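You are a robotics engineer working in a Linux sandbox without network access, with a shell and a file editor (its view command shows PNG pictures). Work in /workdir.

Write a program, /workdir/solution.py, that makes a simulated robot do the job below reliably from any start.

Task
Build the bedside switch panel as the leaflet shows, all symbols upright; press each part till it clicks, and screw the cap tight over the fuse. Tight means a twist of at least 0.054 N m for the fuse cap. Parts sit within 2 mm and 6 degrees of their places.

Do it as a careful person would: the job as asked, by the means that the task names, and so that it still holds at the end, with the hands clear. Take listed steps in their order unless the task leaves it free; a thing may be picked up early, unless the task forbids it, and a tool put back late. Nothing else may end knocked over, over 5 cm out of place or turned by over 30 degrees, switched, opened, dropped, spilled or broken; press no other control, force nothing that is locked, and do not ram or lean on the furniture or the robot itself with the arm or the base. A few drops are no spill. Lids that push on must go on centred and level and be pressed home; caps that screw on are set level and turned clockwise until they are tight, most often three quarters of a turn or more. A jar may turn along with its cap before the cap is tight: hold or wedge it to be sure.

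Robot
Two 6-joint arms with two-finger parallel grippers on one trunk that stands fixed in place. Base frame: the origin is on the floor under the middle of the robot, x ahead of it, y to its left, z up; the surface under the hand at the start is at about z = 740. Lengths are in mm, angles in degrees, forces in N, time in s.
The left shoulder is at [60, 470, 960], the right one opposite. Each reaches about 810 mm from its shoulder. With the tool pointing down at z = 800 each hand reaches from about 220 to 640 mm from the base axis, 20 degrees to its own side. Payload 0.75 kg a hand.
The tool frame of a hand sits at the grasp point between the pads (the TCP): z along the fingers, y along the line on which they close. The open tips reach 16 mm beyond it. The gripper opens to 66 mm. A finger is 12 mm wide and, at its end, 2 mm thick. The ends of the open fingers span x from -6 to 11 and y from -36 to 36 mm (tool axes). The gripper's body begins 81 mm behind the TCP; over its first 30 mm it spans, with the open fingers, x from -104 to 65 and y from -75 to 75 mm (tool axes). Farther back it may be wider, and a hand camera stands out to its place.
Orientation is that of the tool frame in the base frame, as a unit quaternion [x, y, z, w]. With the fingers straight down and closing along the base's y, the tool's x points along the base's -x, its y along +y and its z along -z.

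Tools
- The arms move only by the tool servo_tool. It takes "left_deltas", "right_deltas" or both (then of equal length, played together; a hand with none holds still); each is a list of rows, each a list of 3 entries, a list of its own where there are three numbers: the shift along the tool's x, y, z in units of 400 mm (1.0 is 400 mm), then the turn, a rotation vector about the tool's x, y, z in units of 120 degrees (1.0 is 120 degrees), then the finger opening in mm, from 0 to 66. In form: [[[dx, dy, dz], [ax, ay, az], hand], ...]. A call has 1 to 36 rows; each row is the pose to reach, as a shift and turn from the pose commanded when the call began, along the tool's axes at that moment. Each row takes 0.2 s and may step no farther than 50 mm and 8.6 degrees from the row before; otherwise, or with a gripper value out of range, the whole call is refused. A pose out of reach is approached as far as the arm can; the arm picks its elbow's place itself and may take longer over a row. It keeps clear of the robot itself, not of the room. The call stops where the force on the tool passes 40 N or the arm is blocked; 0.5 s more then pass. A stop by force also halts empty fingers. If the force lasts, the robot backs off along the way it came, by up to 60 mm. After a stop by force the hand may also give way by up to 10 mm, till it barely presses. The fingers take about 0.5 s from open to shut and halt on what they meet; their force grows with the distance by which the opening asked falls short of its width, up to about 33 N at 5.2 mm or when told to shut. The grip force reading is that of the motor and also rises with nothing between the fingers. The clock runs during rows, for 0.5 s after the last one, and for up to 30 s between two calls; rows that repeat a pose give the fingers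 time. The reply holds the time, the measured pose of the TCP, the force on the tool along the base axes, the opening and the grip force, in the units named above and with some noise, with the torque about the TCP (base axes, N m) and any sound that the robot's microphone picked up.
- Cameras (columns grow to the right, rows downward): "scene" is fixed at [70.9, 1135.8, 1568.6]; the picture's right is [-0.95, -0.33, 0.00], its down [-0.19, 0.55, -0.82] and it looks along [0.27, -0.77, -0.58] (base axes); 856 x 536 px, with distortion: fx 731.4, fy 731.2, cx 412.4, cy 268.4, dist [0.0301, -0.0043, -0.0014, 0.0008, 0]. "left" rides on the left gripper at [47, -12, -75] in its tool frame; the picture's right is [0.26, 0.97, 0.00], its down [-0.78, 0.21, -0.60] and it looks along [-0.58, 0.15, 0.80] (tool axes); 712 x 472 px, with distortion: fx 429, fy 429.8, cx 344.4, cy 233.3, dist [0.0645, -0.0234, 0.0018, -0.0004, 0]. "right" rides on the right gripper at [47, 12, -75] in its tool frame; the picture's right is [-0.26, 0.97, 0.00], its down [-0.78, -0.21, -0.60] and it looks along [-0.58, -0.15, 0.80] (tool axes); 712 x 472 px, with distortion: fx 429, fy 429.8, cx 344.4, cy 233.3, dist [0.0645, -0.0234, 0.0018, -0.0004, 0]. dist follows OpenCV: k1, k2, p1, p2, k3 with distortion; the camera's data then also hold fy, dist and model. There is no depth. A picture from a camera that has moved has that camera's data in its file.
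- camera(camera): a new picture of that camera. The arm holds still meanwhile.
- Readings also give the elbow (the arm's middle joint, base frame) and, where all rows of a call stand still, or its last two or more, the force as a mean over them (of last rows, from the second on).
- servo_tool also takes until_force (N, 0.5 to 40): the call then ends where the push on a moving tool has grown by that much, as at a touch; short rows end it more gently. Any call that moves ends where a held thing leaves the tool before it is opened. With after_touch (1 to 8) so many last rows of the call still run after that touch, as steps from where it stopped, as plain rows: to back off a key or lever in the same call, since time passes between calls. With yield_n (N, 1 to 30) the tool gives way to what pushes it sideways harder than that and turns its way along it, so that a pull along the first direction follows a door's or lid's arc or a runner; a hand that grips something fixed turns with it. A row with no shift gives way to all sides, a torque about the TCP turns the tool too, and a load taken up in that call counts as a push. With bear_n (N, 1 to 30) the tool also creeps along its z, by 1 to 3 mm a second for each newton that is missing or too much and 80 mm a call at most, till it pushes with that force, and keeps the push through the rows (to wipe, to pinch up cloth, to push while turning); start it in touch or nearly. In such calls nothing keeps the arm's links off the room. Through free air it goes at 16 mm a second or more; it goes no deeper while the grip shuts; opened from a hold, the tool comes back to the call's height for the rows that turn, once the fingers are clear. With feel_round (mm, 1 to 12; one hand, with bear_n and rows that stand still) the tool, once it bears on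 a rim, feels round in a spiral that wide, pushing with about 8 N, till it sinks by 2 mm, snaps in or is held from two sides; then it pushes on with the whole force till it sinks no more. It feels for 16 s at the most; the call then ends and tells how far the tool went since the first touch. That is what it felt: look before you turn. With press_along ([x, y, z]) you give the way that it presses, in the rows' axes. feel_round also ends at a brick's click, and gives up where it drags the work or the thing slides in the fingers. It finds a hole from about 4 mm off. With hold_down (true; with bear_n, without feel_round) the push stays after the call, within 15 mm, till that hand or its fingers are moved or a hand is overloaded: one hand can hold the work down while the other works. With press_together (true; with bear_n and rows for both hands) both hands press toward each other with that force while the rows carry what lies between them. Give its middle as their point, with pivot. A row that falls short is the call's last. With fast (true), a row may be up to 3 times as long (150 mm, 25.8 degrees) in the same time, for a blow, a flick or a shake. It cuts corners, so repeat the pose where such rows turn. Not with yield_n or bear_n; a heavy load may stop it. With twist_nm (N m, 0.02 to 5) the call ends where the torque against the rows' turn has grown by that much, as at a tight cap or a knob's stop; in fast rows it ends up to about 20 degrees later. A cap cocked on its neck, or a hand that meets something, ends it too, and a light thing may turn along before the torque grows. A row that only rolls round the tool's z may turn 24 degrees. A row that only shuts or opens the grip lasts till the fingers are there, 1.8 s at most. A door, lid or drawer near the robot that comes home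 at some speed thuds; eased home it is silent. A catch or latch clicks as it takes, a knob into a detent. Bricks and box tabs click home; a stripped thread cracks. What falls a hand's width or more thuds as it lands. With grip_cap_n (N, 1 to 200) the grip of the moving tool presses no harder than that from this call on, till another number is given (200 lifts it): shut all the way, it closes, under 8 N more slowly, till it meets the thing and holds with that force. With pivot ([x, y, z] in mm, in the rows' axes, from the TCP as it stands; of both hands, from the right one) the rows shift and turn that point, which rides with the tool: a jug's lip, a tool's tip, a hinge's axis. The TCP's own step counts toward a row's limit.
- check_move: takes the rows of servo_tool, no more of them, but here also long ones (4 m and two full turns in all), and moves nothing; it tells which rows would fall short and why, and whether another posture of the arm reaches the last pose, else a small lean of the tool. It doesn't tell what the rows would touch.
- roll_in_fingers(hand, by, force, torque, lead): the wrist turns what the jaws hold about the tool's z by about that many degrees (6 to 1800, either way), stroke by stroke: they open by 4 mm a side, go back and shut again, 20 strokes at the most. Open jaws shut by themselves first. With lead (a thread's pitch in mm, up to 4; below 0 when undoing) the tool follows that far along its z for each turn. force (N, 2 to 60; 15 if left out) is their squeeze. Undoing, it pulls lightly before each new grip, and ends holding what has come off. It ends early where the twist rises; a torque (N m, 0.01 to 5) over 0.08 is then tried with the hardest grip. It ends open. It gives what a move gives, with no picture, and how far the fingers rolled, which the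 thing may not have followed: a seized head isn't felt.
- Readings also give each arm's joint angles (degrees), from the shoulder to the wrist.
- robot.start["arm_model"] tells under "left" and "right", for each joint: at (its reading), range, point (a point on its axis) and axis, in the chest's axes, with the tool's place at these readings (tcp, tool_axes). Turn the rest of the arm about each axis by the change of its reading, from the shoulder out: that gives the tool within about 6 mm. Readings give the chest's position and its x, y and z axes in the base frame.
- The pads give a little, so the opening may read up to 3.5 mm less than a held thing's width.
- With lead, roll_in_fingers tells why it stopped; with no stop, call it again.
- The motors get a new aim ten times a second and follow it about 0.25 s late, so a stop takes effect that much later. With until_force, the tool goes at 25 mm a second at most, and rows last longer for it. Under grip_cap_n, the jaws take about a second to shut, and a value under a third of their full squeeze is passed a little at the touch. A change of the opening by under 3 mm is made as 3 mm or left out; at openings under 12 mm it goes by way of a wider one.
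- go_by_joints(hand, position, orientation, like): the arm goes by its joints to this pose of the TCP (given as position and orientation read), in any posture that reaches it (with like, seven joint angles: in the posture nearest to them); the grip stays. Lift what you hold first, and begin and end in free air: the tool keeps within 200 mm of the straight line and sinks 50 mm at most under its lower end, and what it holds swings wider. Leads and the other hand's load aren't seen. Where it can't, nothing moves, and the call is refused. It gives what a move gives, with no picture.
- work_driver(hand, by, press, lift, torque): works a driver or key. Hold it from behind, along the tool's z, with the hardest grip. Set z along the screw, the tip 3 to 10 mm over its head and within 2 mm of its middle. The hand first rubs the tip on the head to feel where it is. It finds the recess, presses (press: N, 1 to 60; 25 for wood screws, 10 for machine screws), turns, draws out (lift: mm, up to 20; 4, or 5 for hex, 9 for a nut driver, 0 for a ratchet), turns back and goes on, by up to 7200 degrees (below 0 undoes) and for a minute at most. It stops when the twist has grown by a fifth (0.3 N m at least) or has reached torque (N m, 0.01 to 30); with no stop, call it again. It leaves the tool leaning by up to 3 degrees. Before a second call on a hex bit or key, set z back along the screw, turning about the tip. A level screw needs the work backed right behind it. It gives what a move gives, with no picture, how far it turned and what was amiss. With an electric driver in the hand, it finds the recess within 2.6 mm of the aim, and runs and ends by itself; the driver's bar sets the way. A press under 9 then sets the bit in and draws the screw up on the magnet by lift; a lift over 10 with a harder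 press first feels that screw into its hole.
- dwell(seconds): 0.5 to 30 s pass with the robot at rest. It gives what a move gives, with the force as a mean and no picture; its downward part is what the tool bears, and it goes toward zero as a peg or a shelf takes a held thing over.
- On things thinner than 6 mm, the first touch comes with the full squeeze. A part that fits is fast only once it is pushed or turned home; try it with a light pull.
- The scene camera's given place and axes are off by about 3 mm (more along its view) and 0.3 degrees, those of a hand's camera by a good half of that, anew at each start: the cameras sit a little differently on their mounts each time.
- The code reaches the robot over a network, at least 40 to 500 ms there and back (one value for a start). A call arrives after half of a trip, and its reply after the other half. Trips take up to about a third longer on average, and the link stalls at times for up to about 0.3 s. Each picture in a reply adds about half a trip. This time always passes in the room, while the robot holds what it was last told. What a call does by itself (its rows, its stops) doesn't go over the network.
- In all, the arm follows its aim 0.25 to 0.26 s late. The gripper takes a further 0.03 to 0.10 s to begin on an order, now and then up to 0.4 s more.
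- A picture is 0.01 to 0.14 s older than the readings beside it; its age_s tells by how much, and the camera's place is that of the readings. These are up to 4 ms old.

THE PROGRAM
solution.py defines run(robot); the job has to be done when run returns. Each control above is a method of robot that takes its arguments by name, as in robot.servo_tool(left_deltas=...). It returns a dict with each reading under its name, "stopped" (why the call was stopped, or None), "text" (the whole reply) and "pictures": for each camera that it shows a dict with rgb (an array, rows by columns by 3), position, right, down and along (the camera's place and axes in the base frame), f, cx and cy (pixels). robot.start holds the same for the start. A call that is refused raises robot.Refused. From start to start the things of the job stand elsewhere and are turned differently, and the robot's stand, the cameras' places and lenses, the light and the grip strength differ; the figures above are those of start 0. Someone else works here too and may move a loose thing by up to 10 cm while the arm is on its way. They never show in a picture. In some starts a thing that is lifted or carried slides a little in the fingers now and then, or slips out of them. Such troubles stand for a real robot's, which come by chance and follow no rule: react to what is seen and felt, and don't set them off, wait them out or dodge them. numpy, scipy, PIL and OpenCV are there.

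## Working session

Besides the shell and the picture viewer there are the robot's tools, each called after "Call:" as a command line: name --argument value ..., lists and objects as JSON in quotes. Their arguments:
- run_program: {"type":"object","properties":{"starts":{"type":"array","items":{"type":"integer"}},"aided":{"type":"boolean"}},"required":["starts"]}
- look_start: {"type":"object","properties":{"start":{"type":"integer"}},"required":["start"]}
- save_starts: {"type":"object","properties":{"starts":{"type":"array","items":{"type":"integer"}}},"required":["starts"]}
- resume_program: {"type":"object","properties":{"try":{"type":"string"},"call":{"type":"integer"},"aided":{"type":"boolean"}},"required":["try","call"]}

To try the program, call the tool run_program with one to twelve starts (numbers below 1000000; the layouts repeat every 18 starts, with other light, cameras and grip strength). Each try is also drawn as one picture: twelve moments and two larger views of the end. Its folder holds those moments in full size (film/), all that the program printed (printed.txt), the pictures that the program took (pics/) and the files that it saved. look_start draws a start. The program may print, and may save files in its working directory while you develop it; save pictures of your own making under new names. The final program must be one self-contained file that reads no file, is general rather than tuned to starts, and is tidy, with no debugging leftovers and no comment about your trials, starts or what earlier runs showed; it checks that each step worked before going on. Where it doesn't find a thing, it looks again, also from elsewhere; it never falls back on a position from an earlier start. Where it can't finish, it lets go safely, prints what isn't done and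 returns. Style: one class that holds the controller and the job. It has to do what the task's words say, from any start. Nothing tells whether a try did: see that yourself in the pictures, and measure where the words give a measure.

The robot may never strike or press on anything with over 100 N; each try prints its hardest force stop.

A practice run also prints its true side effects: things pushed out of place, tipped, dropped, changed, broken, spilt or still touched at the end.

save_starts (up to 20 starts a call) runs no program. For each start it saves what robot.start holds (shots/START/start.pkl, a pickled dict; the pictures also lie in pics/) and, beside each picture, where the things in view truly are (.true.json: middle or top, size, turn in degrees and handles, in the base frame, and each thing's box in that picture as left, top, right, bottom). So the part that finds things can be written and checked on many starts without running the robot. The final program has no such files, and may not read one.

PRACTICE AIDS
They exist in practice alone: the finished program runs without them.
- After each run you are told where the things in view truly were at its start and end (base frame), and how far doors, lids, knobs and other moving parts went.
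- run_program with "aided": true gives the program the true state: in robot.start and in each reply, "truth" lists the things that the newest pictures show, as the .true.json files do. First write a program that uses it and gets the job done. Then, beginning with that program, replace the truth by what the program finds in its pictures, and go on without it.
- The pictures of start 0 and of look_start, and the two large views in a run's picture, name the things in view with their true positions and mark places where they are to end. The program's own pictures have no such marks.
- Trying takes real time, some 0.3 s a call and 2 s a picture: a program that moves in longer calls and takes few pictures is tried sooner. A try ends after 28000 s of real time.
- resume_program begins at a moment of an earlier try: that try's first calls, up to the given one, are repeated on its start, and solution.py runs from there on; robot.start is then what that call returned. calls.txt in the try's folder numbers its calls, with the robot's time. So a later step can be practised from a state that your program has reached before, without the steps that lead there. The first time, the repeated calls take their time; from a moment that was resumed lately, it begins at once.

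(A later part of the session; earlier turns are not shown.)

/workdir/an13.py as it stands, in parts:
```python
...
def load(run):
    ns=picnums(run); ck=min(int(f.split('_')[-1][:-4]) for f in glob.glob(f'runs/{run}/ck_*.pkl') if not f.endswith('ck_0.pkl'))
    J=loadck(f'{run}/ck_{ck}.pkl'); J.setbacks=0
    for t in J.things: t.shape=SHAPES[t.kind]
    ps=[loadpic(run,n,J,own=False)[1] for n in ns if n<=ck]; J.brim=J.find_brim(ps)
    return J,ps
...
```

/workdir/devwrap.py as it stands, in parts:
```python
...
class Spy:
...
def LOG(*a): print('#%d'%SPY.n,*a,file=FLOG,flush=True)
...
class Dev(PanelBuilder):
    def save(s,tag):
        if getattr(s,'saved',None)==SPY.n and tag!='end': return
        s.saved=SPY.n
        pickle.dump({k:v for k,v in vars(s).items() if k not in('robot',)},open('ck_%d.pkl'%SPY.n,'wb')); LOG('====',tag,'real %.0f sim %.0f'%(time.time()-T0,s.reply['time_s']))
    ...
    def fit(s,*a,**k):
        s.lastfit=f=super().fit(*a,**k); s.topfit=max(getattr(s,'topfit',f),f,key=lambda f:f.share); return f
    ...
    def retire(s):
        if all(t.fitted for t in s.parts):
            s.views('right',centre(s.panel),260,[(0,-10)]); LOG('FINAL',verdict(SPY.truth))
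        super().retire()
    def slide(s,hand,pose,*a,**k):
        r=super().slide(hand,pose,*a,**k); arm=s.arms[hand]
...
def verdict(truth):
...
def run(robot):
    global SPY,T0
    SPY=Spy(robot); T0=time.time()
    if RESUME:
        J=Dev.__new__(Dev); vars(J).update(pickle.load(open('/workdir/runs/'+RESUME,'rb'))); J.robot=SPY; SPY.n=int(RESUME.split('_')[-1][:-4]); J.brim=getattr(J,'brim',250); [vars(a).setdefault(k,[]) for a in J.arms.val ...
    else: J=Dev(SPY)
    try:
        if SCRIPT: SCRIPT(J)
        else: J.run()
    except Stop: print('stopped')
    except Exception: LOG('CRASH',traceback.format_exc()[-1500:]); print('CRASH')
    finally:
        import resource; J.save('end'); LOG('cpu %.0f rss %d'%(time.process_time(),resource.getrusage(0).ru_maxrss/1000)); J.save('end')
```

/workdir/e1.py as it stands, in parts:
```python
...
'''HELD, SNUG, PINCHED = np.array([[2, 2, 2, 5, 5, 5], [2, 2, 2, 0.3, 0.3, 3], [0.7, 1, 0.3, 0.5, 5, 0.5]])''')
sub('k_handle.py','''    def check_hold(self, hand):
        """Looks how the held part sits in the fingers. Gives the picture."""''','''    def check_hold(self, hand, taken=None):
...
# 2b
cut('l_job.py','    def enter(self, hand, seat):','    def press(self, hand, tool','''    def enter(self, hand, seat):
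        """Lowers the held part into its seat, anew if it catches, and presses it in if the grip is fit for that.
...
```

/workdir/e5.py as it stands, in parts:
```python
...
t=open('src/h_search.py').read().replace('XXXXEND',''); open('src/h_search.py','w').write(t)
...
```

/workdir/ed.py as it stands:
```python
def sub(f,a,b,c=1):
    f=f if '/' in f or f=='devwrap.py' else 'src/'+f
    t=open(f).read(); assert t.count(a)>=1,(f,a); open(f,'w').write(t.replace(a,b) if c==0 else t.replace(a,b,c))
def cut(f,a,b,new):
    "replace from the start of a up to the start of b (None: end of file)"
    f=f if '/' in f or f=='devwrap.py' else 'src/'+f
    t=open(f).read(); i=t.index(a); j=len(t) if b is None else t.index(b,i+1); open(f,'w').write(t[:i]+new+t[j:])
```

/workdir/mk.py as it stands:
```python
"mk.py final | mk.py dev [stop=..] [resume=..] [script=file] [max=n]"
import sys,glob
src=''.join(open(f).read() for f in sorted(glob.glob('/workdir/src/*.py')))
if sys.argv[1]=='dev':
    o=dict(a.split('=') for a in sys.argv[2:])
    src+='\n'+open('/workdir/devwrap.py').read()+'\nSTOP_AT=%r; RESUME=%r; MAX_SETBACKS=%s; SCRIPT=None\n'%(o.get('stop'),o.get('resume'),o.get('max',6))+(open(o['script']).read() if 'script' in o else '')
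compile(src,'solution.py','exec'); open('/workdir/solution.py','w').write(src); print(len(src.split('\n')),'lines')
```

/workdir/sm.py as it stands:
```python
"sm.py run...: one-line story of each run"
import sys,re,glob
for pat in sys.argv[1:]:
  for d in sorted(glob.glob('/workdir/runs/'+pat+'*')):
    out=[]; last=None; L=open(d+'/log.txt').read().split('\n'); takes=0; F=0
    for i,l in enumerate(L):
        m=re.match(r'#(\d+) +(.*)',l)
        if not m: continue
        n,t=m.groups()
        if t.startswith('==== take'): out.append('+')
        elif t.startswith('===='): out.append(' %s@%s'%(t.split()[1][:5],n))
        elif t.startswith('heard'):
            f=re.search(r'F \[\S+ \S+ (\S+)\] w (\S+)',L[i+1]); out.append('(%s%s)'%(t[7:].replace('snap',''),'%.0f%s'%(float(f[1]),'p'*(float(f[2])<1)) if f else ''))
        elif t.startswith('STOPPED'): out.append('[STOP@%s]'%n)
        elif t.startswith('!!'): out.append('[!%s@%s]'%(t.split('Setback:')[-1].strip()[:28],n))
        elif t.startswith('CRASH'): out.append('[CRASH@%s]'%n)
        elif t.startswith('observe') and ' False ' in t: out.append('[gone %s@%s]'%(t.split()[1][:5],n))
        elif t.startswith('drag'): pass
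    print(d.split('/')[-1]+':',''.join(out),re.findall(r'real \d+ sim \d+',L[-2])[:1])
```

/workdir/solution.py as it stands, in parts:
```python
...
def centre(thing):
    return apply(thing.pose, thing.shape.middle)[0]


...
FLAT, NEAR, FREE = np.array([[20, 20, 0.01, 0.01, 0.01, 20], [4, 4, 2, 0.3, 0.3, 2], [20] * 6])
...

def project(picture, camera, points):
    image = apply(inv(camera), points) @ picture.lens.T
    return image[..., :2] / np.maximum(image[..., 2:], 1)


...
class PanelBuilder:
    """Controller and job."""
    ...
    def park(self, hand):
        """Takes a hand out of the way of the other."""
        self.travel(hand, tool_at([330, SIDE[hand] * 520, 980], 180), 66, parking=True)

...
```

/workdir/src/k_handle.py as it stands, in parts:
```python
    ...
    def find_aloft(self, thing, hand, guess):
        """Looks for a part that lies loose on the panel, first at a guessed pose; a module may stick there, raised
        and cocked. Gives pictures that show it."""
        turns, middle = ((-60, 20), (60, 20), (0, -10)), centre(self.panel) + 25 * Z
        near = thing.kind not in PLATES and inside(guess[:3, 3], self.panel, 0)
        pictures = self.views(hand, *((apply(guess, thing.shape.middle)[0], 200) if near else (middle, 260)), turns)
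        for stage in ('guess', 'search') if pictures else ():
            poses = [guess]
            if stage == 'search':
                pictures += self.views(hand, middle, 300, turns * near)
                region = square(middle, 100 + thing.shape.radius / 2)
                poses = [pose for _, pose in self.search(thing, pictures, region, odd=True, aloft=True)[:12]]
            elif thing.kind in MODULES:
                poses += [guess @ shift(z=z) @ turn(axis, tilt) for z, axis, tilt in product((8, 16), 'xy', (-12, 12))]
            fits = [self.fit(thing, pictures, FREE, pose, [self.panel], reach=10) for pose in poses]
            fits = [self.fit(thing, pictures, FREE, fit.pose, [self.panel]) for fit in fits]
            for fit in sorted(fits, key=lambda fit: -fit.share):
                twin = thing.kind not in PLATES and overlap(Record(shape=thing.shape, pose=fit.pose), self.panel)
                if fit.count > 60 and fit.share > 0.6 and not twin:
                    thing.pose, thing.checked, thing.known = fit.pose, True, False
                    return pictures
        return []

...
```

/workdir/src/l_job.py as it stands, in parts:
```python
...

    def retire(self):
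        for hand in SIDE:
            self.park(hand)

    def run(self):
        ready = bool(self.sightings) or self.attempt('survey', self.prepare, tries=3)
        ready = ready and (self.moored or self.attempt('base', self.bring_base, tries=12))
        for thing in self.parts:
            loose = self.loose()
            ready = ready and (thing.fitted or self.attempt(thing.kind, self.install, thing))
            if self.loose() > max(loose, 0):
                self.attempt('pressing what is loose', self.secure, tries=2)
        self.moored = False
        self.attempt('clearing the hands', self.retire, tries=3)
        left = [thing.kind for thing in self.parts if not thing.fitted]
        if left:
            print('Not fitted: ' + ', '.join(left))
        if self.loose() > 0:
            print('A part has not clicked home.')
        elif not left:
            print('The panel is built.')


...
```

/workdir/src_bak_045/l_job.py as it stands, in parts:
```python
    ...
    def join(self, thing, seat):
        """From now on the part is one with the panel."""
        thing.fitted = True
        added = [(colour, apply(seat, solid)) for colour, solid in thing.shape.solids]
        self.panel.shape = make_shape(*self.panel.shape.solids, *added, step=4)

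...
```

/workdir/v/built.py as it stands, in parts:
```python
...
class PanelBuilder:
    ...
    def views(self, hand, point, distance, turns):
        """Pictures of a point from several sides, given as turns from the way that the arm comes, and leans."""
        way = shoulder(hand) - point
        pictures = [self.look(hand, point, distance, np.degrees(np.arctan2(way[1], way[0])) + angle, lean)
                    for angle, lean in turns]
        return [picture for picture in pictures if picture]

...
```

Call:
run_program --starts '[42,45,46,47]' --aided true

```text
start 42: the program ran to its end; ended at 1376 s after 895 calls; force stops 0; side effects: none; picture: runs/076_start42/film.png
truly, at the start (base frame, mm): switch panel base middle [547.0, -44.0, 766.0], turned -86.0 degrees; fuse middle [370.0, -336.0, 756.0], turned -104.0 degrees; grid frame middle [535.0, 213.0, 745.0], turned -132.0 degrees; light switch middle [383.0, -14.0, 751.0], turned 136.0 degrees; light switch middle [382.0, -421.0, 751.0], turned -79.0 degrees; lamp switch middle [322.0, 127.0, 751.0], turned 27.0 degrees; cooling switch middle [314.0, 328.0, 751.0], turned -120.0 degrees; fan regulator middle [536.0, -239.0, 761.0], turned 13.0 degrees; socket module middle [342.0, 215.0, 755.0], turned -120.0 degrees; charger module middle [417.0, -191.0, 751.0], turned -22.0 degrees; privacy switch middle [370.0, 62.0, 751.0], turned 102.0 degrees; housekeeping switch middle [298.0, 7.0, 751.0], turned 117.0 degrees; fuse holder middle [343.0, -90.0, 751.0], turned 153.0 degrees; fuse cap middle [331.0, -206.0, 749.0], turned 50.0 degrees; cover plate middle [544.0, -383.0, 745.0], turned 7.0 degrees; regulator knob middle [492.0, -348.0, 751.0], turned -22.0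 degrees
truly, at the end (base frame, mm): switch panel base middle [340.0, -21.0, 766.0], turned -84.0 degrees; fuse middle [311.0, -81.0, 811.0], turned -71.0 degrees; grid frame middle [340.0, -21.0, 793.0], turned -84.0 degrees; light switch middle [369.0, 39.0, 795.0], turned -84.0 degrees; light switch middle [371.0, 16.0, 795.0], turned -84.0 degrees; lamp switch middle [374.0, -6.0, 795.0], turned -84.0 degrees; cooling switch middle [376.0, -28.0, 795.0], turned -84.0 degrees; fan regulator middle [380.0, -62.0, 798.0], turned -84.0 degrees; socket module middle [301.0, 20.0, 793.0], turned -84.0 degrees; charger module middle [304.0, -13.0, 793.0], turned -84.0 degrees; privacy switch middle [307.0, -36.0, 795.0], turned -84.0 degrees; housekeeping switch middle [309.0, -58.0, 795.0], turned -84.0 degrees; fuse holder middle [311.0, -81.0, 795.0], turned -84.0 degrees; fuse cap middle [311.0, -81.0, 818.0], turned 90.0 degrees; cover plate middle [340.0, -21.0, 799.0], turned 96.0 degrees; regulator knob middle [380.0, -62.0, 816.0], turned 119.0 degrees
truly, parts that move: breakfast box left front ear turns from 90 (shut) to 0 (open) degrees: -0 at the start, -0 to -0 on the way, -0 at the end
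The panel is built.

start 45: the program ran to its end; ended at 1399 s after 875 calls; force stops 0; side effects: none; picture: runs/076_start45/film.png
truly, at the start (base frame, mm): switch panel base middle [601.0, 118.0, 766.0], turned -84.0 degrees; fuse middle [432.0, -238.0, 756.0], turned -92.0 degrees; grid frame middle [613.0, 367.0, 745.0], turned 84.0 degrees; light switch middle [436.0, 296.0, 751.0], turned 26.0 degrees; light switch middle [347.0, 8.0, 751.0], turned -107.0 degrees; lamp switch middle [474.0, 376.0, 751.0], turned 86.0 degrees; cooling switch middle [464.0, -100.0, 751.0], turned -17.0 degrees; fan regulator middle [445.0, 32.0, 761.0], turned -90.0 degrees; socket module middle [320.0, 404.0, 755.0], turned -20.0 degrees; charger module middle [457.0, 116.0, 751.0], turned -97.0 degrees; privacy switch middle [401.0, 428.0, 751.0], turned 49.0 degrees; housekeeping switch middle [422.0, 210.0, 751.0], turned -96.0 degrees; fuse holder middle [375.0, -77.0, 751.0], turned 171.0 degrees; fuse cap middle [528.0, -35.0, 749.0], turned -179.0 degrees; cover plate middle [609.0, -174.0, 745.0], turned -76.0 degrees; regulator knob middle [370.0, -169.0, 747.0], turned 106.0 degrees
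truly, at the end (base frame, mm): switch panel base middle [366.0, 11.0, 766.0], turned -89.0 degrees; grid frame middle [366.0, 11.0, 793.0], turned -89.0 degrees; light switch middle [401.0, 45.0, 795.0], turned -89.0 degrees; light switch middle [400.0, 68.0, 795.0], turned -89.0 degrees; lamp switch middle [401.0, 23.0, 795.0], turned -89.0 degrees; cooling switch middle [401.0, 0.0, 795.0], turned -89.0 degrees; fan regulator middle [402.0, -34.0, 798.0], turned -89.0 degrees; socket module middle [330.0, 55.0, 793.0], turned -89.0 degrees; charger module middle [331.0, 22.0, 793.0], turned -89.0 degrees; privacy switch middle [331.0, -1.0, 795.0], turned -89.0 degrees; housekeeping switch middle [331.0, -23.0, 795.0], turned -89.0 degrees; fuse holder middle [332.0, -46.0, 795.0], turned -89.0 degrees; fuse cap middle [332.0, -46.0, 818.0], turned -24.0 degrees; cover plate middle [366.0, 11.0, 799.0], turned -89.0 degrees; regulator knob middle [402.0, -34.0, 816.0], turned 58.0 degrees; vane middle [377.0, -482.0, 778.0], turned -90.0 degrees
The panel is built.

start 46: the program ran to its end; ended at 1406 s after 880 calls; force stops 0; side effects: none; picture: runs/076_start46/film.png
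truly, at the start (base frame, mm): switch panel base middle [526.0, 157.0, 766.0], turned -92.0 degrees; fuse middle [352.0, -134.0, 756.0], turned -86.0 degrees; grid frame middle [495.0, 383.0, 745.0], turned -88.0 degrees; light switch middle [380.0, 134.0, 751.0], turned 153.0 degrees; light switch middle [370.0, -22.0, 757.0], turned -76.0 degrees; lamp switch middle [332.0, 426.0, 751.0], turned 168.0 degrees; cooling switch middle [351.0, 211.0, 751.0], turned 138.0 degrees; fan regulator middle [359.0, 42.0, 761.0], turned 173.0 degrees; socket module middle [507.0, 531.0, 755.0], turned -2.0 degrees; charger module middle [339.0, -215.0, 751.0], turned -159.0 degrees; privacy switch middle [290.0, 509.0, 751.0], turned 48.0 degrees; housekeeping switch middle [285.0, 72.0, 751.0], turned 96.0 degrees; fuse holder middle [278.0, -53.0, 751.0], turned 166.0 degrees; fuse cap middle [369.0, -71.0, 749.0], turned 9.0 degrees; cover plate middle [515.0, -134.0, 745.0], turned -82.0 degrees; regulator knob middle [608.0, -135.0, 751.0], turned 82.0 degrees
truly, at the end (base frame, mm): switch panel base middle [338.0, 86.0, 766.0], turned -92.0 degrees; fuse middle [301.0, 31.0, 811.0], turned -52.0 degrees; grid frame middle [338.0, 86.0, 793.0], turned -92.0 degrees; light switch middle [375.0, 141.0, 795.0], turned -92.0 degrees; light switch middle [374.0, 119.0, 795.0], turned -92.0 degrees; lamp switch middle [373.0, 96.0, 795.0], turned -92.0 degrees; cooling switch middle [373.0, 74.0, 795.0], turned -92.0 degrees; fan regulator middle [371.0, 40.0, 798.0], turned -92.0 degrees; socket module middle [305.0, 133.0, 793.0], turned -92.0 degrees; charger module middle [303.0, 99.0, 793.0], turned -92.0 degrees; privacy switch middle [303.0, 76.0, 795.0],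 turned -92.0 degrees; housekeeping switch middle [302.0, 54.0, 795.0], turned -92.0 degrees; fuse holder middle [301.0, 31.0, 795.0], turned -92.0 degrees; fuse cap middle [301.0, 31.0, 818.0], turned -73.0 degrees; cover plate middle [338.0, 86.0, 799.0], turned -92.0 degrees; vane middle [327.0, -432.0, 778.0], turned -90.0 degrees
The panel is built.

start 47: the program ran to its end; ended at 1545 s after 976 calls; force stops 0; side effects: none; picture: runs/076_start47/film.png
truly, at the start (base frame, mm): switch panel base middle [491.0, 46.0, 766.0], turned -179.0 degrees; fuse middle [390.0, -258.0, 756.0], turned -90.0 degrees; grid frame middle [593.0, 298.0, 745.0], turned -88.0 degrees; light switch middle [363.0, 410.0, 751.0], turned -63.0 degrees; light switch middle [292.0, -164.0, 751.0], turned 110.0 degrees; lamp switch middle [349.0, 181.0, 751.0], turned 20.0 degrees; cooling switch middle [351.0, -87.0, 751.0], turned -23.0 degrees; fan regulator middle [401.0, -158.0, 761.0], turned 7.0 degrees; socket module middle [342.0, 341.0, 755.0], turned -6.0 degrees; charger module middle [421.0, 217.0, 751.0], turned 120.0 degrees; privacy switch middle [346.0, 259.0, 751.0], turned -37.0 degrees; housekeeping switch middle [418.0, 304.0, 751.0], turned -148.0 degrees; fuse holder middle [300.0, 75.0, 751.0], turned 119.0 degrees; fuse cap middle [340.0, 7.0, 749.0], turned 150.0 degrees; cover plate middle [548.0, -187.0, 745.0], turned 80.0 degrees; regulator knob middle [298.0, -378.0, 747.0], turned 118.0 degrees
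truly, at the end (base frame, mm): switch panel base middle [373.0, 78.0, 766.0], turned -162.0 degrees; grid frame middle [373.0, 78.0, 793.0], turned -162.0 degrees; light switch middle [416.0, 55.0, 795.0], turned -161.0 degrees; light switch middle [437.0, 62.0, 795.0], turned -161.0 degrees; socket module middle [404.0, 125.0, 793.0], turned -162.0 degrees; charger module middle [372.0, 115.0, 793.0], turned -161.0 degrees; privacy switch middle [351.0, 107.0, 795.0], turned -162.0 degrees; housekeeping switch middle [329.0, 100.0, 795.0], turned -162.0 degrees; fuse holder middle [308.0, 93.0, 795.0], turned -162.0 degrees; fuse cap middle [308.0, 93.0, 818.0], turned 41.0 degrees; cover plate middle [373.0, 78.0, 799.0], turned 18.0 degrees; vane middle [327.0, -532.0, 778.0], turned -90.0 degrees; vane middle [327.0, -488.0, 778.0], turned -90.0 degrees; vane middle [407.0, -532.0, 778.0], turned -90.0 degrees; vane middle [407.0, -488.0, 778.0], turned -90.0 degrees; pickle pot middle [374.0, 517.0, 759.0], turned -90.0 degrees
The panel is built.
```

```bash
cd /workdir; python3 sm.py 076; grep FINAL runs/076*/log.txt
```

```text
076_start42:  surve@0 base@75+++++ frame@184 inser@191(28p) light@223+ inser@246(28p) light@274+ inser@295(21) lamp@311+ inser@332(20) cooli@347++ inser@381(23p) regul@408 inser@414(23) socke@431 inser@445(26) charg@462++ inser@517(26) priva@536+ inser@557(20) house@569 inser@577(21) holde@592+ inser@612(30p) cover@640+ inser@667(25p) fuse@692 inser@698 cap@711 inser@719 turn@728 knob@857+ inser@877(18) clear@891 end@895 end@895 ['real 1731 sim 1376']
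076_start45:  surve@0 base@75+++++++ frame@210 inser@218(29p) light@253 inser@261(26) light@277++ inser@311(20) lamp@328+ inser@345(30p) cooli@371 inser@377(22p) regul@404 inser@411(19) socke@428 inser@434(31p) charg@460+ inser@480(30p) priva@509+ inser@529(26) house@545 inser@551(29p) holde@575+ inser@595(32p) cover@619 inser@628(20p) fuse@677 inser@685 cap@698 inser@706 turn@716 knob@852 inser@860(14) clear@871 end@875 end@875 ['real 1793 sim 1399']
076_start46:  surve@0 base@75+[gone light@89]+++++ frame@205 inser@211(20) light@227++ inser@257(16) light@270 inser@276(24p) lamp@299+ inser@315(20) cooli@331+ inser@347(23) regul@364 inser@370(27p) socke@397 inser@403(23) charg@417+ inser@444(24p) priva@471++ inser@506(31p) house@532+ inser@554(27p) holde@583 inser@588(27) cover@605 inser@614(21p) fuse@649 inser@655 cap@668 inser@674 turn@683 knob@816+++ inser@861(25) clear@876 end@880 end@880 ['real 1791 sim 1406']
076_start47:  surve@0 base@76+++ frame@154 inser@161(26) light@179+ inser@197(25) light@215++ inser@251(28p) lamp@281 inser@295(19) cooli@313++ inser@347(30p) regul@377 inser@383(33p) socke@411 inser@419(18) charg@436++ inser@471(30p) priva@503++ inser@538(28p) house@566[gone house@568]+ inser@597(36p) holde@624+ inser@644(23) cover@660 inser@668(21p) fuse@728 inser@734 cap@747+++ inser@806 turn@815 knob@950 inser@958(20) clear@972 end@976 end@976 ['real 1937 sim 1545']
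runs/076_start42/log.txt:#893 FINAL []
runs/076_start45/log.txt:#873 FINAL ['fuse unseen']
runs/076_start46/log.txt:#878 FINAL []
runs/076_start47/log.txt:#974 FINAL []
```

```bash
cd /workdir && python3 mk.py final; head -40 solution.py
```

```text
2091 lines
"""Builds the bedside switch panel with two arms and their hand cameras."""
import re
from functools import cache
from itertools import product
from types import SimpleNamespace as Record

import cv2
import numpy as np
from numpy.linalg import inv, norm
from scipy import ndimage
from scipy.optimize import least_squares, linear_sum_assignment
from scipy.spatial import ConvexHull
from scipy.spatial.transform import Rotation

# ---------------------------------------------------------------- geometry (mm, degrees, N)

TABLE = 740.0
X, Y, Z = np.eye(3)


def shift(x=0.0, y=0.0, z=0.0):
    """Translation as a 4 x 4 pose; arrays give a stack of poses."""
    offset = np.stack(np.broadcast_arrays(x, y, z), -1)
    pose = np.tile(np.eye(4), offset.shape[:-1] + (1, 1))
    pose[..., :3, 3] = offset
    return pose


def turn(axis, angle):
    """Rotation about 'x', 'y' or 'z' as a 4 x 4 pose; arrays give a stack of poses."""
    i, j = {'x': (1, 2), 'y': (2, 0), 'z': (0, 1)}[axis]
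    angle = np.radians(angle)
    pose = np.tile(np.eye(4), np.shape(angle) + (1, 1))
    pose[..., i, i] = pose[..., j, j] = np.cos(angle)
    pose[..., j, i] = np.sin(angle)
    pose[..., i, j] = -np.sin(angle)
    return pose


def from_vector(vector):
```

Call:
run_program --starts '[48,49,50,51]'

```text
start 48: the program ran to its end; ended at 1276 s after 853 calls; force stops 0; side effects: none; picture: runs/077_start48/film.png
truly, at the start (base frame, mm): switch panel base middle [572.0, -90.0, 766.0], turned -93.0 degrees; fuse middle [424.0, -394.0, 756.0], turned -97.0 degrees; grid frame middle [564.0, 144.0, 745.0], turned -90.0 degrees; light switch middle [447.0, 264.0, 751.0], turned -68.0 degrees; light switch middle [438.0, -103.0, 751.0], turned -28.0 degrees; lamp switch middle [313.0, -61.0, 751.0], turned 132.0 degrees; cooling switch middle [423.0, -251.0, 751.0], turned -9.0 degrees; fan regulator middle [621.0, -272.0, 761.0], turned 66.0 degrees; socket module middle [428.0, 163.0, 755.0], turned 39.0 degrees; charger module middle [512.0, -279.0, 751.0], turned -52.0 degrees; privacy switch middle [357.0, 252.0, 751.0], turned 141.0 degrees; housekeeping switch middle [377.0, -99.0, 751.0], turned -46.0 degrees; fuse holder middle [370.0, 14.0, 751.0], turned -176.0 degrees; fuse cap middle [361.0, -191.0, 749.0], turned -32.0 degrees; cover plate middle [617.0, -424.0, 745.0], turned 164.0 degrees; regulator knob middle [328.0, -310.0, 747.0], turned -109.0 degrees
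truly, at the end (base frame, mm): switch panel base middle [377.0, -83.0, 766.0], turned -108.0 degrees; light switch middle [428.0, -41.0, 795.0], turned -108.0 degrees; light switch middle [421.0, -62.0, 795.0], turned -108.0 degrees; lamp switch middle [414.0, -83.0, 795.0], turned -108.0 degrees; cooling switch middle [407.0, -105.0, 795.0], turned -109.0 degrees; fan regulator middle [396.0, -137.0, 798.0], turned -109.0 degrees; socket module middle [358.0, -29.0, 793.0], turned -108.0 degrees; charger module middle [347.0, -61.0, 793.0], turned -108.0 degrees; privacy switch middle [340.0, -83.0, 795.0], turned -108.0 degrees; housekeeping switch middle [333.0, -104.0, 795.0], turned -108.0 degrees; fuse holder middle [326.0, -126.0, 795.0], turned -108.0 degrees; fuse cap middle [326.0, -126.0, 818.0], turned -73.0 degrees; cover plate middle [377.0, -83.0, 799.0], turned -108.0 degrees; regulator knob middle [396.0, -137.0, 816.0], turned 174.0 degrees; vane middle [377.0, -638.0, 778.0], turned -90.0 degrees; breakfast box left front ear middle [362.0, 508.0, 741.0], turned to -0.0 degrees (shut 90.0, open 0.0)
truly, parts that move: breakfast box left front ear turns from 90 (shut) to 0 (open) degrees: -0 at the start, -0 to -0 on the way, -0 at the end
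base: the fingers missed it
The panel is built.

start 49: the program ran to its end; ended at 880 s after 466 calls; force stops 0; side effects: none; picture: runs/077_start49/film.png
truly, at the start (base frame, mm): switch panel base middle [589.0, 83.0, 766.0], turned -92.0 degrees; fuse middle [494.0, -227.0, 756.0], turned -95.0 degrees; grid frame middle [599.0, 414.0, 745.0], turned 89.0 degrees; light switch middle [514.0, 246.0, 751.0], turned 154.0 degrees; light switch middle [387.0, -46.0, 751.0], turned 105.0 degrees; lamp switch middle [374.0, 349.0, 751.0], turned 41.0 degrees; cooling switch middle [444.0, 433.0, 751.0], turned -94.0 degrees; fan regulator middle [325.0, 254.0, 761.0], turned 151.0 degrees; socket module middle [409.0, 182.0, 755.0], turned -167.0 degrees; charger module middle [352.0, -296.0, 751.0], turned 170.0 degrees; privacy switch middle [595.0, 254.0, 751.0], turned 59.0 degrees; housekeeping switch middle [436.0, 67.0, 751.0], turned 140.0 degrees; fuse holder middle [353.0, 426.0, 751.0], turned -56.0 degrees; fuse cap middle [521.0, -128.0, 749.0], turned -159.0 degrees; cover plate middle [640.0, -182.0, 745.0], turned -106.0 degrees; regulator knob middle [428.0, -122.0, 747.0], turned 52.0 degrees
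truly, at the end (base frame, mm): 
socket: it slipped out of the fingers
socket: can't multiply sequence by non-int of type 'numpy.bool'
socket: can't multiply sequence by non-int of type 'numpy.bool'
socket: can't multiply sequence by non-int of type 'numpy.bool'
socket: can't multiply sequence by non-int of type 'numpy.bool'
socket: can't multiply sequence by non-int of type 'numpy.bool'
socket: can't multiply sequence by non-int of type 'numpy.bool'
Not fitted: socket, charger, privacy, housekeeping, holder, cover, fuse, cap, knob

start 50: the program ran to its end; ended at 1543 s after 939 calls; force stops 0; side effects: none; picture: runs/077_start50/film.png
truly, at the start (base frame, mm): switch panel base middle [610.0, -205.0, 766.0], turned -97.0 degrees; fuse middle [449.0, -564.0, 756.0], turned -115.0 degrees; grid frame middle [583.0, 40.0, 745.0], turned -83.0 degrees; light switch middle [337.0, 29.0, 751.0], turned 136.0 degrees; light switch middle [407.0, -370.0, 751.0], turned 140.0 degrees; lamp switch middle [390.0, -219.0, 751.0], turned 6.0 degrees; cooling switch middle [525.0, 193.0, 751.0], turned -68.0 degrees; fan regulator middle [357.0, -296.0, 761.0], turned -12.0 degrees; socket module middle [438.0, 194.0, 756.0], turned -153.0 degrees; charger module middle [433.0, -4.0, 751.0], turned 67.0 degrees; privacy switch middle [445.0, 70.0, 751.0], turned -123.0 degrees; housekeeping switch middle [308.0, -422.0, 751.0], turned 41.0 degrees; fuse holder middle [340.0, 132.0, 751.0], turned -75.0 degrees; fuse cap middle [621.0, -379.0, 759.0], turned -176.0 degrees; cover plate middle [614.0, -454.0, 745.0], turned -95.0 degrees; regulator knob middle [471.0, -341.0, 747.0], turned 63.0 degrees
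truly, at the end (base frame, mm): switch panel base middle [385.0, -31.0, 766.0], turned -92.0 degrees; grid frame middle [385.0, -31.0, 793.0], turned -92.0 degrees; light switch middle [422.0, 24.0, 795.0], turned -92.0 degrees; light switch middle [421.0, 1.0, 795.0], turned -92.0 degrees; lamp switch middle [420.0, -21.0, 795.0], turned -92.0 degrees; cooling switch middle [419.0, -44.0, 795.0], turned -92.0 degrees; fan regulator middle [418.0, -77.0, 798.0], turned -92.0 degrees; socket module middle [352.0, 15.0, 793.0], turned -92.0 degrees; charger module middle [350.0, -18.0, 793.0], turned -92.0 degrees; privacy switch middle [349.0, -41.0, 795.0], turned -92.0 degrees; housekeeping switch middle [348.0, -63.0, 795.0], turned -93.0 degrees; fuse holder middle [347.0, -86.0, 795.0], turned -92.0 degrees; fuse cap middle [347.0, -86.0, 818.0], turned 37.0 degrees; cover plate middle [385.0, -31.0, 799.0], turned -92.0 degrees; regulator knob middle [418.0, -77.0, 816.0], turned 164.0 degrees; breakfast box left side middle [362.0, 520.0, 741.0], turned to 0.0 degrees (shut 90.0, open 0.0)
truly, parts that move: breakfast box inner wall turns from 90 (shut) to 0 (open) degrees: -0 at the start, -0 to -0 on the way, -0 at the end; breakfast box left front ear turns from 90 (shut) to 0 (open) degrees: -0 at the start, -0 to -0 on the way, -0 at the end; breakfast box left side turns from 90 (shut) to 0 (open) degrees: 0 at the start, 0 to 0 on the way, 0 at the end
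The panel is built.

start 51: the program ran to its end; ended at 1497 s after 922 calls; force stops 0; side effects: none; picture: runs/077_start51/film.png
truly, at the start (base frame, mm): switch panel base middle [570.0, 150.0, 766.0], turned -87.0 degrees; fuse middle [409.0, -204.0, 756.0], turned -93.0 degrees; grid frame middle [547.0, 384.0, 745.0], turned -166.0 degrees; light switch middle [421.0, 200.0, 751.0], turned 23.0 degrees; light switch middle [360.0, -311.0, 751.0], turned 129.0 degrees; lamp switch middle [367.0, 301.0, 751.0], turned -128.0 degrees; cooling switch middle [354.0, -98.0, 751.0], turned 169.0 degrees; fan regulator middle [413.0, 17.0, 761.0], turned -123.0 degrees; socket module middle [345.0, 223.0, 755.0], turned -10.0 degrees; charger module middle [425.0, -99.0, 751.0], turned 128.0 degrees; privacy switch middle [331.0, 385.0, 751.0], turned -149.0 degrees; housekeeping switch middle [360.0, 120.0, 751.0], turned 26.0 degrees; fuse holder middle [328.0, -32.0, 751.0], turned 94.0 degrees; fuse cap middle [542.0, -80.0, 748.0], turned -162.0 degrees; cover plate middle [587.0, -120.0, 745.0], turned -72.0 degrees; regulator knob middle [554.0, -6.0, 747.0], turned 146.0 degrees
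truly, at the end (base frame, mm): switch panel base middle [369.0, 61.0, 766.0], turned -90.0 degrees; fuse middle [335.0, 5.0, 811.0], turned -110.0 degrees; grid frame middle [369.0, 61.0, 793.0], turned -90.0 degrees; lamp switch middle [404.0, 73.0, 795.0], turned -89.0 degrees; cooling switch middle [404.0, 51.0, 795.0], turned -90.0 degrees; fan regulator middle [404.0, 17.0, 798.0], turned -90.0 degrees; privacy switch middle [334.0, 50.0, 795.0], turned -90.0 degrees; housekeeping switch middle [334.0, 27.0, 795.0], turned -89.0 degrees; fuse holder middle [334.0, 5.0, 795.0], turned -90.0 degrees; fuse cap middle [334.0, 5.0, 818.0], turned -109.0 degrees; cover plate middle [369.0, 61.0, 799.0], turned -90.0 degrees; vane middle [377.0, -482.0, 778.0], turned -90.0 degrees; vane middle [377.0, -438.0, 778.0], turned -90.0 degrees; vane middle [457.0, -482.0, 778.0], turned -90.0 degrees; pickle pot middle [424.0, 567.0, 759.0], turned -90.0 degrees; vane middle [457.0, -438.0, 778.0], turned -90.0 degrees
light: the fingers missed it
The panel is built.
```

```bash
cd /workdir && python3 --version; python3 - <<'E'
from ed import *
sub('k_handle.py',"pictures += self.views(hand, middle, 300, turns * near)","pictures += self.views(hand, middle, 300, turns) if near else []")
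E
cat runs/077_start49/printed.txt | head; tail -30 runs/077_start49/calls.txt | cut -c1-200; ls runs/077_start49 runs/077_start49/pics | head -20; python3 -m pyflakes --version; python3 -c "import coverage"
```

```text
Python 3.13.15
socket: it slipped out of the fingers
socket: can't multiply sequence by non-int of type 'numpy.bool'
socket: can't multiply sequence by non-int of type 'numpy.bool'
socket: can't multiply sequence by non-int of type 'numpy.bool'
socket: can't multiply sequence by non-int of type 'numpy.bool'
socket: can't multiply sequence by non-int of type 'numpy.bool'
socket: can't multiply sequence by non-int of type 'numpy.bool'
Not fitted: socket, charger, privacy, housekeeping, holder, cover, fuse, cap, knob
437 817.7 s servo_tool
438 818.0 s camera
439 821.1 s servo_tool
440 821.4 s camera
441 825.7 s servo_tool
442 826.0 s camera
443 830.4 s servo_tool
444 830.8 s camera
445 833.9 s servo_tool
446 834.2 s camera
447 838.5 s servo_tool
448 838.8 s camera
449 843.2 s servo_tool
450 843.6 s camera
451 846.6 s servo_tool
452 846.9 s camera
453 851.2 s servo_tool
454 851.5 s camera
455 856.1 s servo_tool
456 856.4 s camera
457 859.4 s servo_tool
458 859.7 s camera
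459 864.3 s servo_tool
460 864.6 s camera
461 869.1 s servo_tool
462 869.4 s camera
463 872.4 s servo_tool
464 872.7 s camera
465 878.4 s servo_tool
466 879.4 s servo_tool
runs/077_start49:
calls.txt
film
film.png
pics
printed.txt
solution.py

runs/077_start49/pics:
000_left.json
000_left.png
000_right.json
000_right.png
000_scene.json
000_scene.png
003_right.json
003_right.png
006_right.json
006_right.png
008_right.json
python3.13: No module named pyflakes
Traceback (most recent call last):
  File "<string>", line 1, in <module>
    import coverage
ModuleNotFoundError: No module named 'coverage'
```

View /workdir/runs/077_start51/film.png

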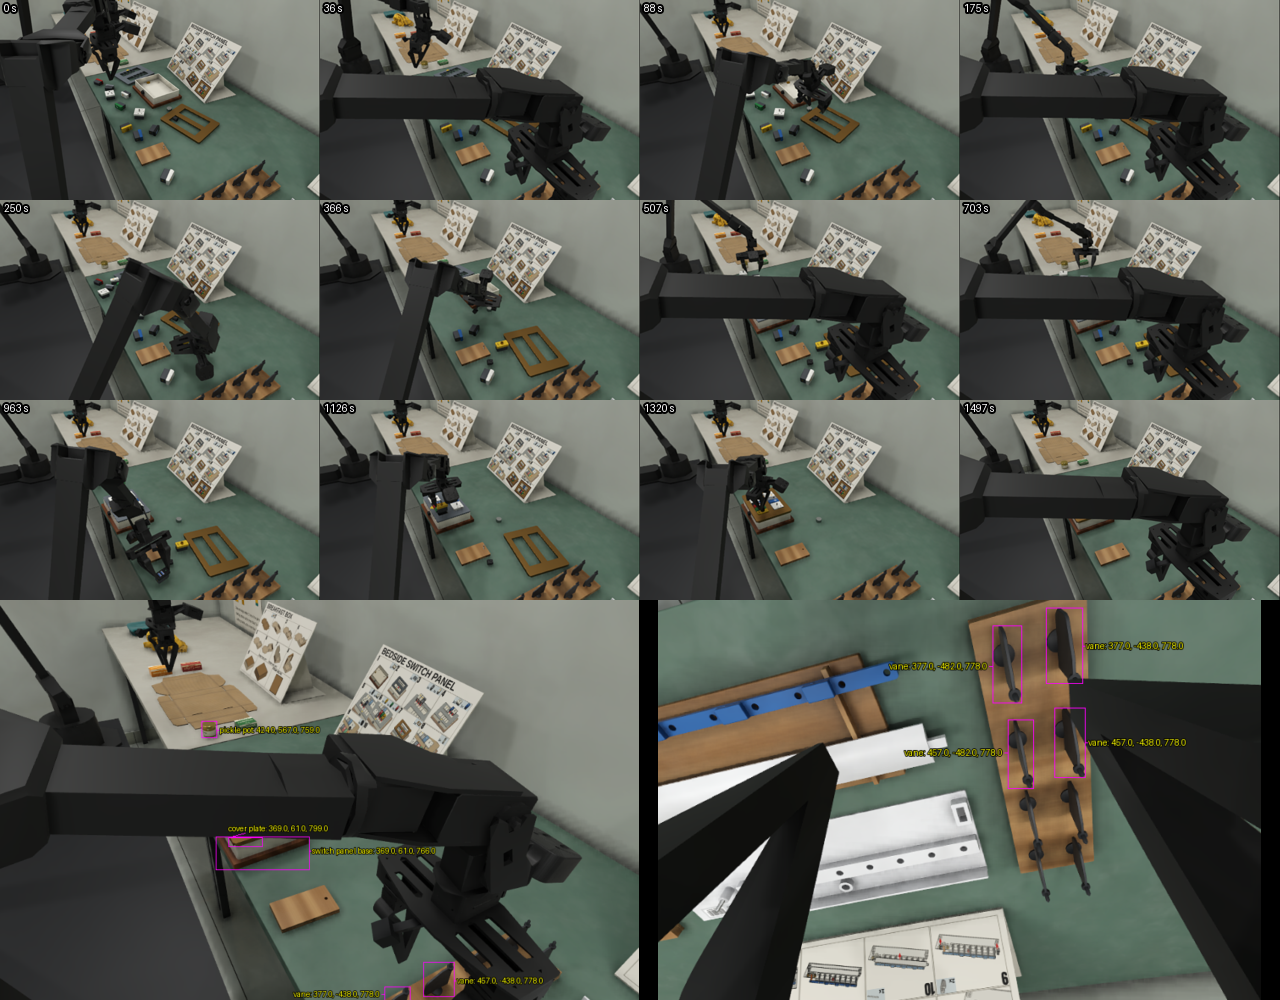

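```bash
cd /workdir && python3 - <<'E'
from ed import *
cut('l_job.py','    def retire(self):','    def run(self):','''    def retire(self):
        """Takes the hands clear; from there one of them has a last look at the panel."""
        self.park('left')
        pictures = self.views('right', centre(self.panel), 400, [(0, 0)]) if self.panel.checked else []
        if not pictures:
            self.park('right')
        elif self.fit(self.panel, pictures, NEAR, reach=7).share < 0.4:
            print('The panel does not look as it should.')

''')
s=open('devwrap.py').read()
s=s.replace('''    SPY=Spy(robot); T0=time.time()
''','''    SPY=Spy(robot); T0=time.time(); COV=set(); M=sys.monitoring; FN=PanelBuilder.run.__code__.co_filename
    def hit(code,line):
        if code.co_filename==FN: COV.add(line)
        return M.DISABLE
    M.use_tool_id(1,'cov'); M.register_callback(1,M.events.LINE,hit); M.set_events(1,M.events.LINE)
''').replace("import resource; J.save('end');","import resource; pickle.dump(COV,open('cov.pkl','wb')); J.save('end');")
s=s.replace('''        if all(t.fitted for t in s.parts):
            s.views('right',centre(s.panel),260,[(0,-10)]); LOG('FINAL',verdict(SPY.truth))
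        super().retire()
''','''        super().retire(); LOG('FINAL',verdict(SPY.truth),'%.2f'%s.lastfit.share)
''')
open('devwrap.py','w').write(s)
E
cat > cov.py <<'E'
"lines of src never executed in any dev run (matched by function name + text)"
import glob,pickle,re,ast
def keyed(src):
    fn='';out=[]
    for l in src.split('\n'):
        m=re.match(r'( {0,4})def (\w+)',l)
        if m: fn=m[2]
        out.append((fn,l.strip()))
    return out
hit=set()
for f in glob.glob('runs/*/cov.pkl'):
    k=keyed(open(f[:-7]+'solution.py').read()); seen={}
    c=pickle.load(open(f,'rb'))
    for n,x in enumerate(k,1):
        seen[x]=seen.get(x,0)+1
        if n in c: hit.add((x,seen[x]))
src=''.join(open(f).read() for f in sorted(glob.glob('src/*.py'))); k=keyed(src)
lines=set()
for fn in ast.walk(ast.parse(src)):
    if isinstance(fn,ast.FunctionDef):
        for st in ast.walk(fn):
            if isinstance(st,ast.stmt) and st is not fn and not(isinstance(st,ast.Expr) and isinstance(st.value,ast.Constant)): lines.add((st.lineno,st.end_lineno if not hasattr(st,'body') else st.lineno))
seen={};ok=set()
for n,x in enumerate(k,1):
    seen[x]=seen.get(x,0)+1
    if (x,seen[x]) in hit: ok.add(n)
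first=src[:src.index('def project(')].count('\n')
for a,b in sorted(lines):
    if a>first and not any(n in ok for n in range(a,b+1)): print(k[a-1][0],'|',k[a-1][1][:100])
E
python3 mk.py dev max=14
```

```text
2234 lines
```

Call:
run_program --starts '[49,52,53,54]' --aided true

```text
start 49: the program ran to its end; ended at 1567 s after 892 calls; force stops 0; side effects: none; picture: runs/078_start49/film.png
truly, at the start (base frame, mm): switch panel base middle [589.0, 83.0, 766.0], turned -92.0 degrees; fuse middle [494.0, -227.0, 756.0], turned -95.0 degrees; grid frame middle [599.0, 414.0, 745.0], turned 89.0 degrees; light switch middle [514.0, 246.0, 751.0], turned 154.0 degrees; light switch middle [387.0, -46.0, 751.0], turned 105.0 degrees; lamp switch middle [374.0, 349.0, 751.0], turned 41.0 degrees; cooling switch middle [444.0, 433.0, 751.0], turned -94.0 degrees; fan regulator middle [325.0, 254.0, 761.0], turned 151.0 degrees; socket module middle [409.0, 182.0, 755.0], turned -167.0 degrees; charger module middle [352.0, -296.0, 751.0], turned 170.0 degrees; privacy switch middle [595.0, 254.0, 751.0], turned 59.0 degrees; housekeeping switch middle [436.0, 67.0, 751.0], turned 140.0 degrees; fuse holder middle [353.0, 426.0, 751.0], turned -56.0 degrees; fuse cap middle [521.0, -128.0, 749.0], turned -159.0 degrees; cover plate middle [640.0, -182.0, 745.0], turned -106.0 degrees; regulator knob middle [428.0, -122.0, 747.0], turned 52.0 degrees
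truly, at the end (base frame, mm): switch panel base middle [363.0, 26.0, 766.0], turned -92.0 degrees; grid frame middle [363.0, 26.0, 793.0], turned -92.0 degrees; light switch middle [399.0, 81.0, 795.0], turned -92.0 degrees; light switch middle [399.0, 59.0, 795.0], turned -92.0 degrees; lamp switch middle [398.0, 36.0, 795.0], turned -92.0 degrees; cooling switch middle [397.0, 14.0, 795.0], turned -92.0 degrees; fan regulator middle [396.0, -20.0, 798.0], turned -92.0 degrees; socket module middle [329.0, 72.0, 793.0], turned -92.0 degrees; charger module middle [328.0, 39.0, 793.0], turned -92.0 degrees; privacy switch middle [327.0, 16.0, 795.0], turned -92.0 degrees; housekeeping switch middle [327.0, -6.0, 795.0], turned -92.0 degrees; fuse holder middle [326.0, -29.0, 795.0], turned -92.0 degrees; fuse cap middle [326.0, -29.0, 818.0], turned 140.0 degrees; cover plate middle [363.0, 26.0, 799.0], turned -92.0 degrees; regulator knob middle [396.0, -20.0, 816.0], turned 43.0 degrees; pickle pot middle [424.0, 567.0, 759.0], turned -90.0 degrees
base it slipped out of the fingers
regulator it slipped out of the fingers
The panel is built.

start 52: the program ran to its end; ended at 1653 s after 915 calls; force stops 1, the hardest at 40 N; side effects: none; picture: runs/078_start52/film.png
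truly, at the start (base frame, mm): switch panel base middle [517.0, 56.0, 766.0], turned -83.0 degrees; fuse middle [390.0, -258.0, 756.0], turned -90.0 degrees; grid frame middle [527.0, 326.0, 745.0], turned -98.0 degrees; light switch middle [284.0, 313.0, 751.0], turned -33.0 degrees; light switch middle [384.0, -186.0, 751.0], turned -147.0 degrees; lamp switch middle [351.0, 323.0, 751.0], turned -163.0 degrees; cooling switch middle [306.0, 122.0, 751.0], turned -121.0 degrees; fan regulator middle [353.0, -110.0, 761.0], turned -167.0 degrees; socket module middle [342.0, -11.0, 755.0], turned 57.0 degrees; charger module middle [452.0, -348.0, 751.0], turned 180.0 degrees; privacy switch middle [353.0, 387.0, 751.0], turned -101.0 degrees; housekeeping switch middle [284.0, -85.0, 751.0], turned 27.0 degrees; fuse holder middle [335.0, 219.0, 751.0], turned 74.0 degrees; fuse cap middle [331.0, -327.0, 749.0], turned 97.0 degrees; cover plate middle [514.0, -198.0, 745.0], turned -90.0 degrees; regulator knob middle [525.0, -310.0, 751.0], turned 3.0 degrees
truly, at the end (base frame, mm): switch panel base middle [335.0, 27.0, 766.0], turned -92.0 degrees; fuse middle [298.0, -28.0, 811.0], turned -98.0 degrees; grid frame middle [335.0, 27.0, 793.0], turned -92.0 degrees; light switch middle [371.0, 60.0, 795.0], turned -92.0 degrees; light switch middle [372.0, 82.0, 795.0], turned -92.0 degrees; lamp switch middle [371.0, 37.0, 795.0], turned -92.0 degrees; cooling switch middle [370.0, 15.0, 795.0], turned -92.0 degrees; fan regulator middle [369.0, -19.0, 798.0], turned -92.0 degrees; socket module middle [302.0, 73.0, 793.0], turned -92.0 degrees; charger module middle [301.0, 40.0, 793.0], turned -92.0 degrees; privacy switch middle [300.0, 17.0,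 795.0], turned -92.0 degrees; housekeeping switch middle [299.0, -5.0, 795.0], turned -92.0 degrees; fuse holder middle [298.0, -28.0, 795.0], turned -92.0 degrees; fuse cap middle [298.0, -28.0, 818.0], turned 16.0 degrees; cover plate middle [335.0, 27.0, 799.0], turned -92.0 degrees; regulator knob middle [369.0, -19.0, 816.0], turned -169.0 degrees
The panel is built.

start 53: the program ran to its end; ended at 1328 s after 867 calls; force stops 1, the hardest at 41 N; side effects: none; picture: runs/078_start53/film.png
truly, at the start (base frame, mm): switch panel base middle [519.0, 149.0, 766.0], turned -95.0 degrees; fuse middle [380.0, -177.0, 756.0], turned -99.0 degrees; grid frame middle [601.0, 420.0, 745.0], turned -98.0 degrees; light switch middle [284.0, 357.0, 751.0], turned -59.0 degrees; light switch middle [371.0, 127.0, 751.0], turned -2.0 degrees; lamp switch middle [337.0, 192.0, 751.0], turned 163.0 degrees; cooling switch middle [295.0, 107.0, 751.0], turned -9.0 degrees; fan regulator middle [343.0, 24.0, 761.0], turned -126.0 degrees; socket module middle [437.0, 311.0, 755.0], turned 94.0 degrees; charger module middle [314.0, -271.0, 751.0], turned 119.0 degrees; privacy switch middle [331.0, 268.0, 751.0], turned 177.0 degrees; housekeeping switch middle [459.0, 443.0, 751.0], turned 56.0 degrees; fuse holder middle [367.0, 369.0, 751.0], turned 18.0 degrees; fuse cap middle [454.0, -125.0, 749.0], turned -177.0 degrees; cover plate middle [579.0, -92.0, 745.0], turned -95.0 degrees; regulator knob middle [334.0, -155.0, 757.0], turned 106.0 degrees
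truly, at the end (base frame, mm): switch panel base middle [342.0, 74.0, 766.0], turned -95.0 degrees; grid frame middle [342.0, 74.0, 793.0], turned -95.0 degrees; light switch middle [380.0, 105.0, 795.0], turned -95.0 degrees; light switch middle [382.0, 128.0, 795.0], turned -95.0 degrees; lamp switch middle [378.0, 83.0, 795.0], turned -95.0 degrees; cooling switch middle [376.0, 60.0, 795.0], turned -95.0 degrees; fan regulator middle [373.0, 27.0, 798.0], turned -95.0 degrees; socket module middle [311.0, 122.0, 793.0], turned -95.0 degrees; charger module middle [308.0, 89.0, 793.0], turned -95.0 degrees; privacy switch middle [306.0, 66.0, 795.0], turned -95.0 degrees; housekeeping switch middle [305.0, 44.0, 795.0], turned -95.0 degrees; fuse holder middle [303.0, 21.0, 795.0], turned -95.0 degrees; fuse cap middle [303.0, 21.0, 818.0], turned 140.0 degrees; cover plate middle [342.0, 74.0, 799.0], turned -94.0 degrees; regulator knob middle [373.0, 27.0, 816.0], turned 51.0 degrees; pickle pot middle [374.0, 617.0, 759.0], turned -90.0 degrees
The panel is built.

start 54: the program ran to its end; ended at 829 s after 477 calls; force stops 0; side effects: none; picture: runs/078_start54/film.png
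truly, at the start (base frame, mm): switch panel base middle [566.0, 102.0, 766.0], turned -100.0 degrees; fuse middle [440.0, -208.0, 756.0], turned -90.0 degrees; grid frame middle [620.0, 347.0, 745.0], turned 82.0 degrees; light switch middle [448.0, 296.0, 751.0], turned 116.0 degrees; light switch middle [478.0, -90.0, 751.0], turned -23.0 degrees; lamp switch middle [363.0, 426.0, 751.0], turned -50.0 degrees; cooling switch middle [443.0, 369.0, 751.0], turned -157.0 degrees; fan regulator middle [380.0, -105.0, 761.0], turned -169.0 degrees; socket module middle [401.0, 129.0, 755.0], turned -27.0 degrees; charger module middle [412.0, -306.0, 751.0], turned 31.0 degrees; privacy switch middle [437.0, 456.0, 751.0], turned 90.0 degrees; housekeeping switch middle [373.0, 18.0, 751.0], turned 93.0 degrees; fuse holder middle [320.0, 174.0, 751.0], turned -169.0 degrees; fuse cap middle [300.0, -131.0, 749.0], turned -77.0 degrees; cover plate middle [613.0, -189.0, 745.0], turned 89.0 degrees; regulator knob middle [487.0, -314.0, 747.0], turned 172.0 degrees
truly, at the end (base frame, mm): switch panel base middle [375.0, 62.0, 766.0], turned -96.0 degrees; fuse middle [440.0, -208.0, 756.0], turned -90.0 degrees; grid frame middle [375.0, 62.0, 793.0], turned -96.0 degrees; light switch middle [416.0, 115.0, 795.0], turned -96.0 degrees; light switch middle [413.0, 92.0, 795.0], turned -96.0 degrees; lamp switch middle [411.0, 70.0, 795.0], turned -96.0 degrees; cooling switch middle [409.0, 47.0, 795.0], turned -96.0 degrees; fan regulator middle [405.0, 14.0, 798.0], turned -96.0 degrees; socket module middle [392.0, 210.0, 762.0], turned 29.0 degrees; charger module middle [412.0, -306.0, 751.0], turned 31.0 degrees; privacy switch middle [437.0, 456.0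, 751.0], turned 90.0 degrees; housekeeping switch middle [331.0, -289.0, 751.0], turned -61.0 degrees; fuse holder middle [345.0, 266.0, 751.0], turned -101.0 degrees; fuse cap middle [300.0, -131.0, 749.0], turned -77.0 degrees; cover plate middle [613.0, -189.0, 745.0], turned 89.0 degrees; regulator knob middle [487.0, -314.0, 747.0], turned 172.0 degrees
socket it slipped out of the fingers
socket there is no way to take it
socket there is no way to take it
socket there is no way to take it
socket there is no way to take it
socket there is no way to take it
socket there is no way to take it
Not fitted: socket, charger, privacy, housekeeping, holder, cover, fuse, cap, knob
```

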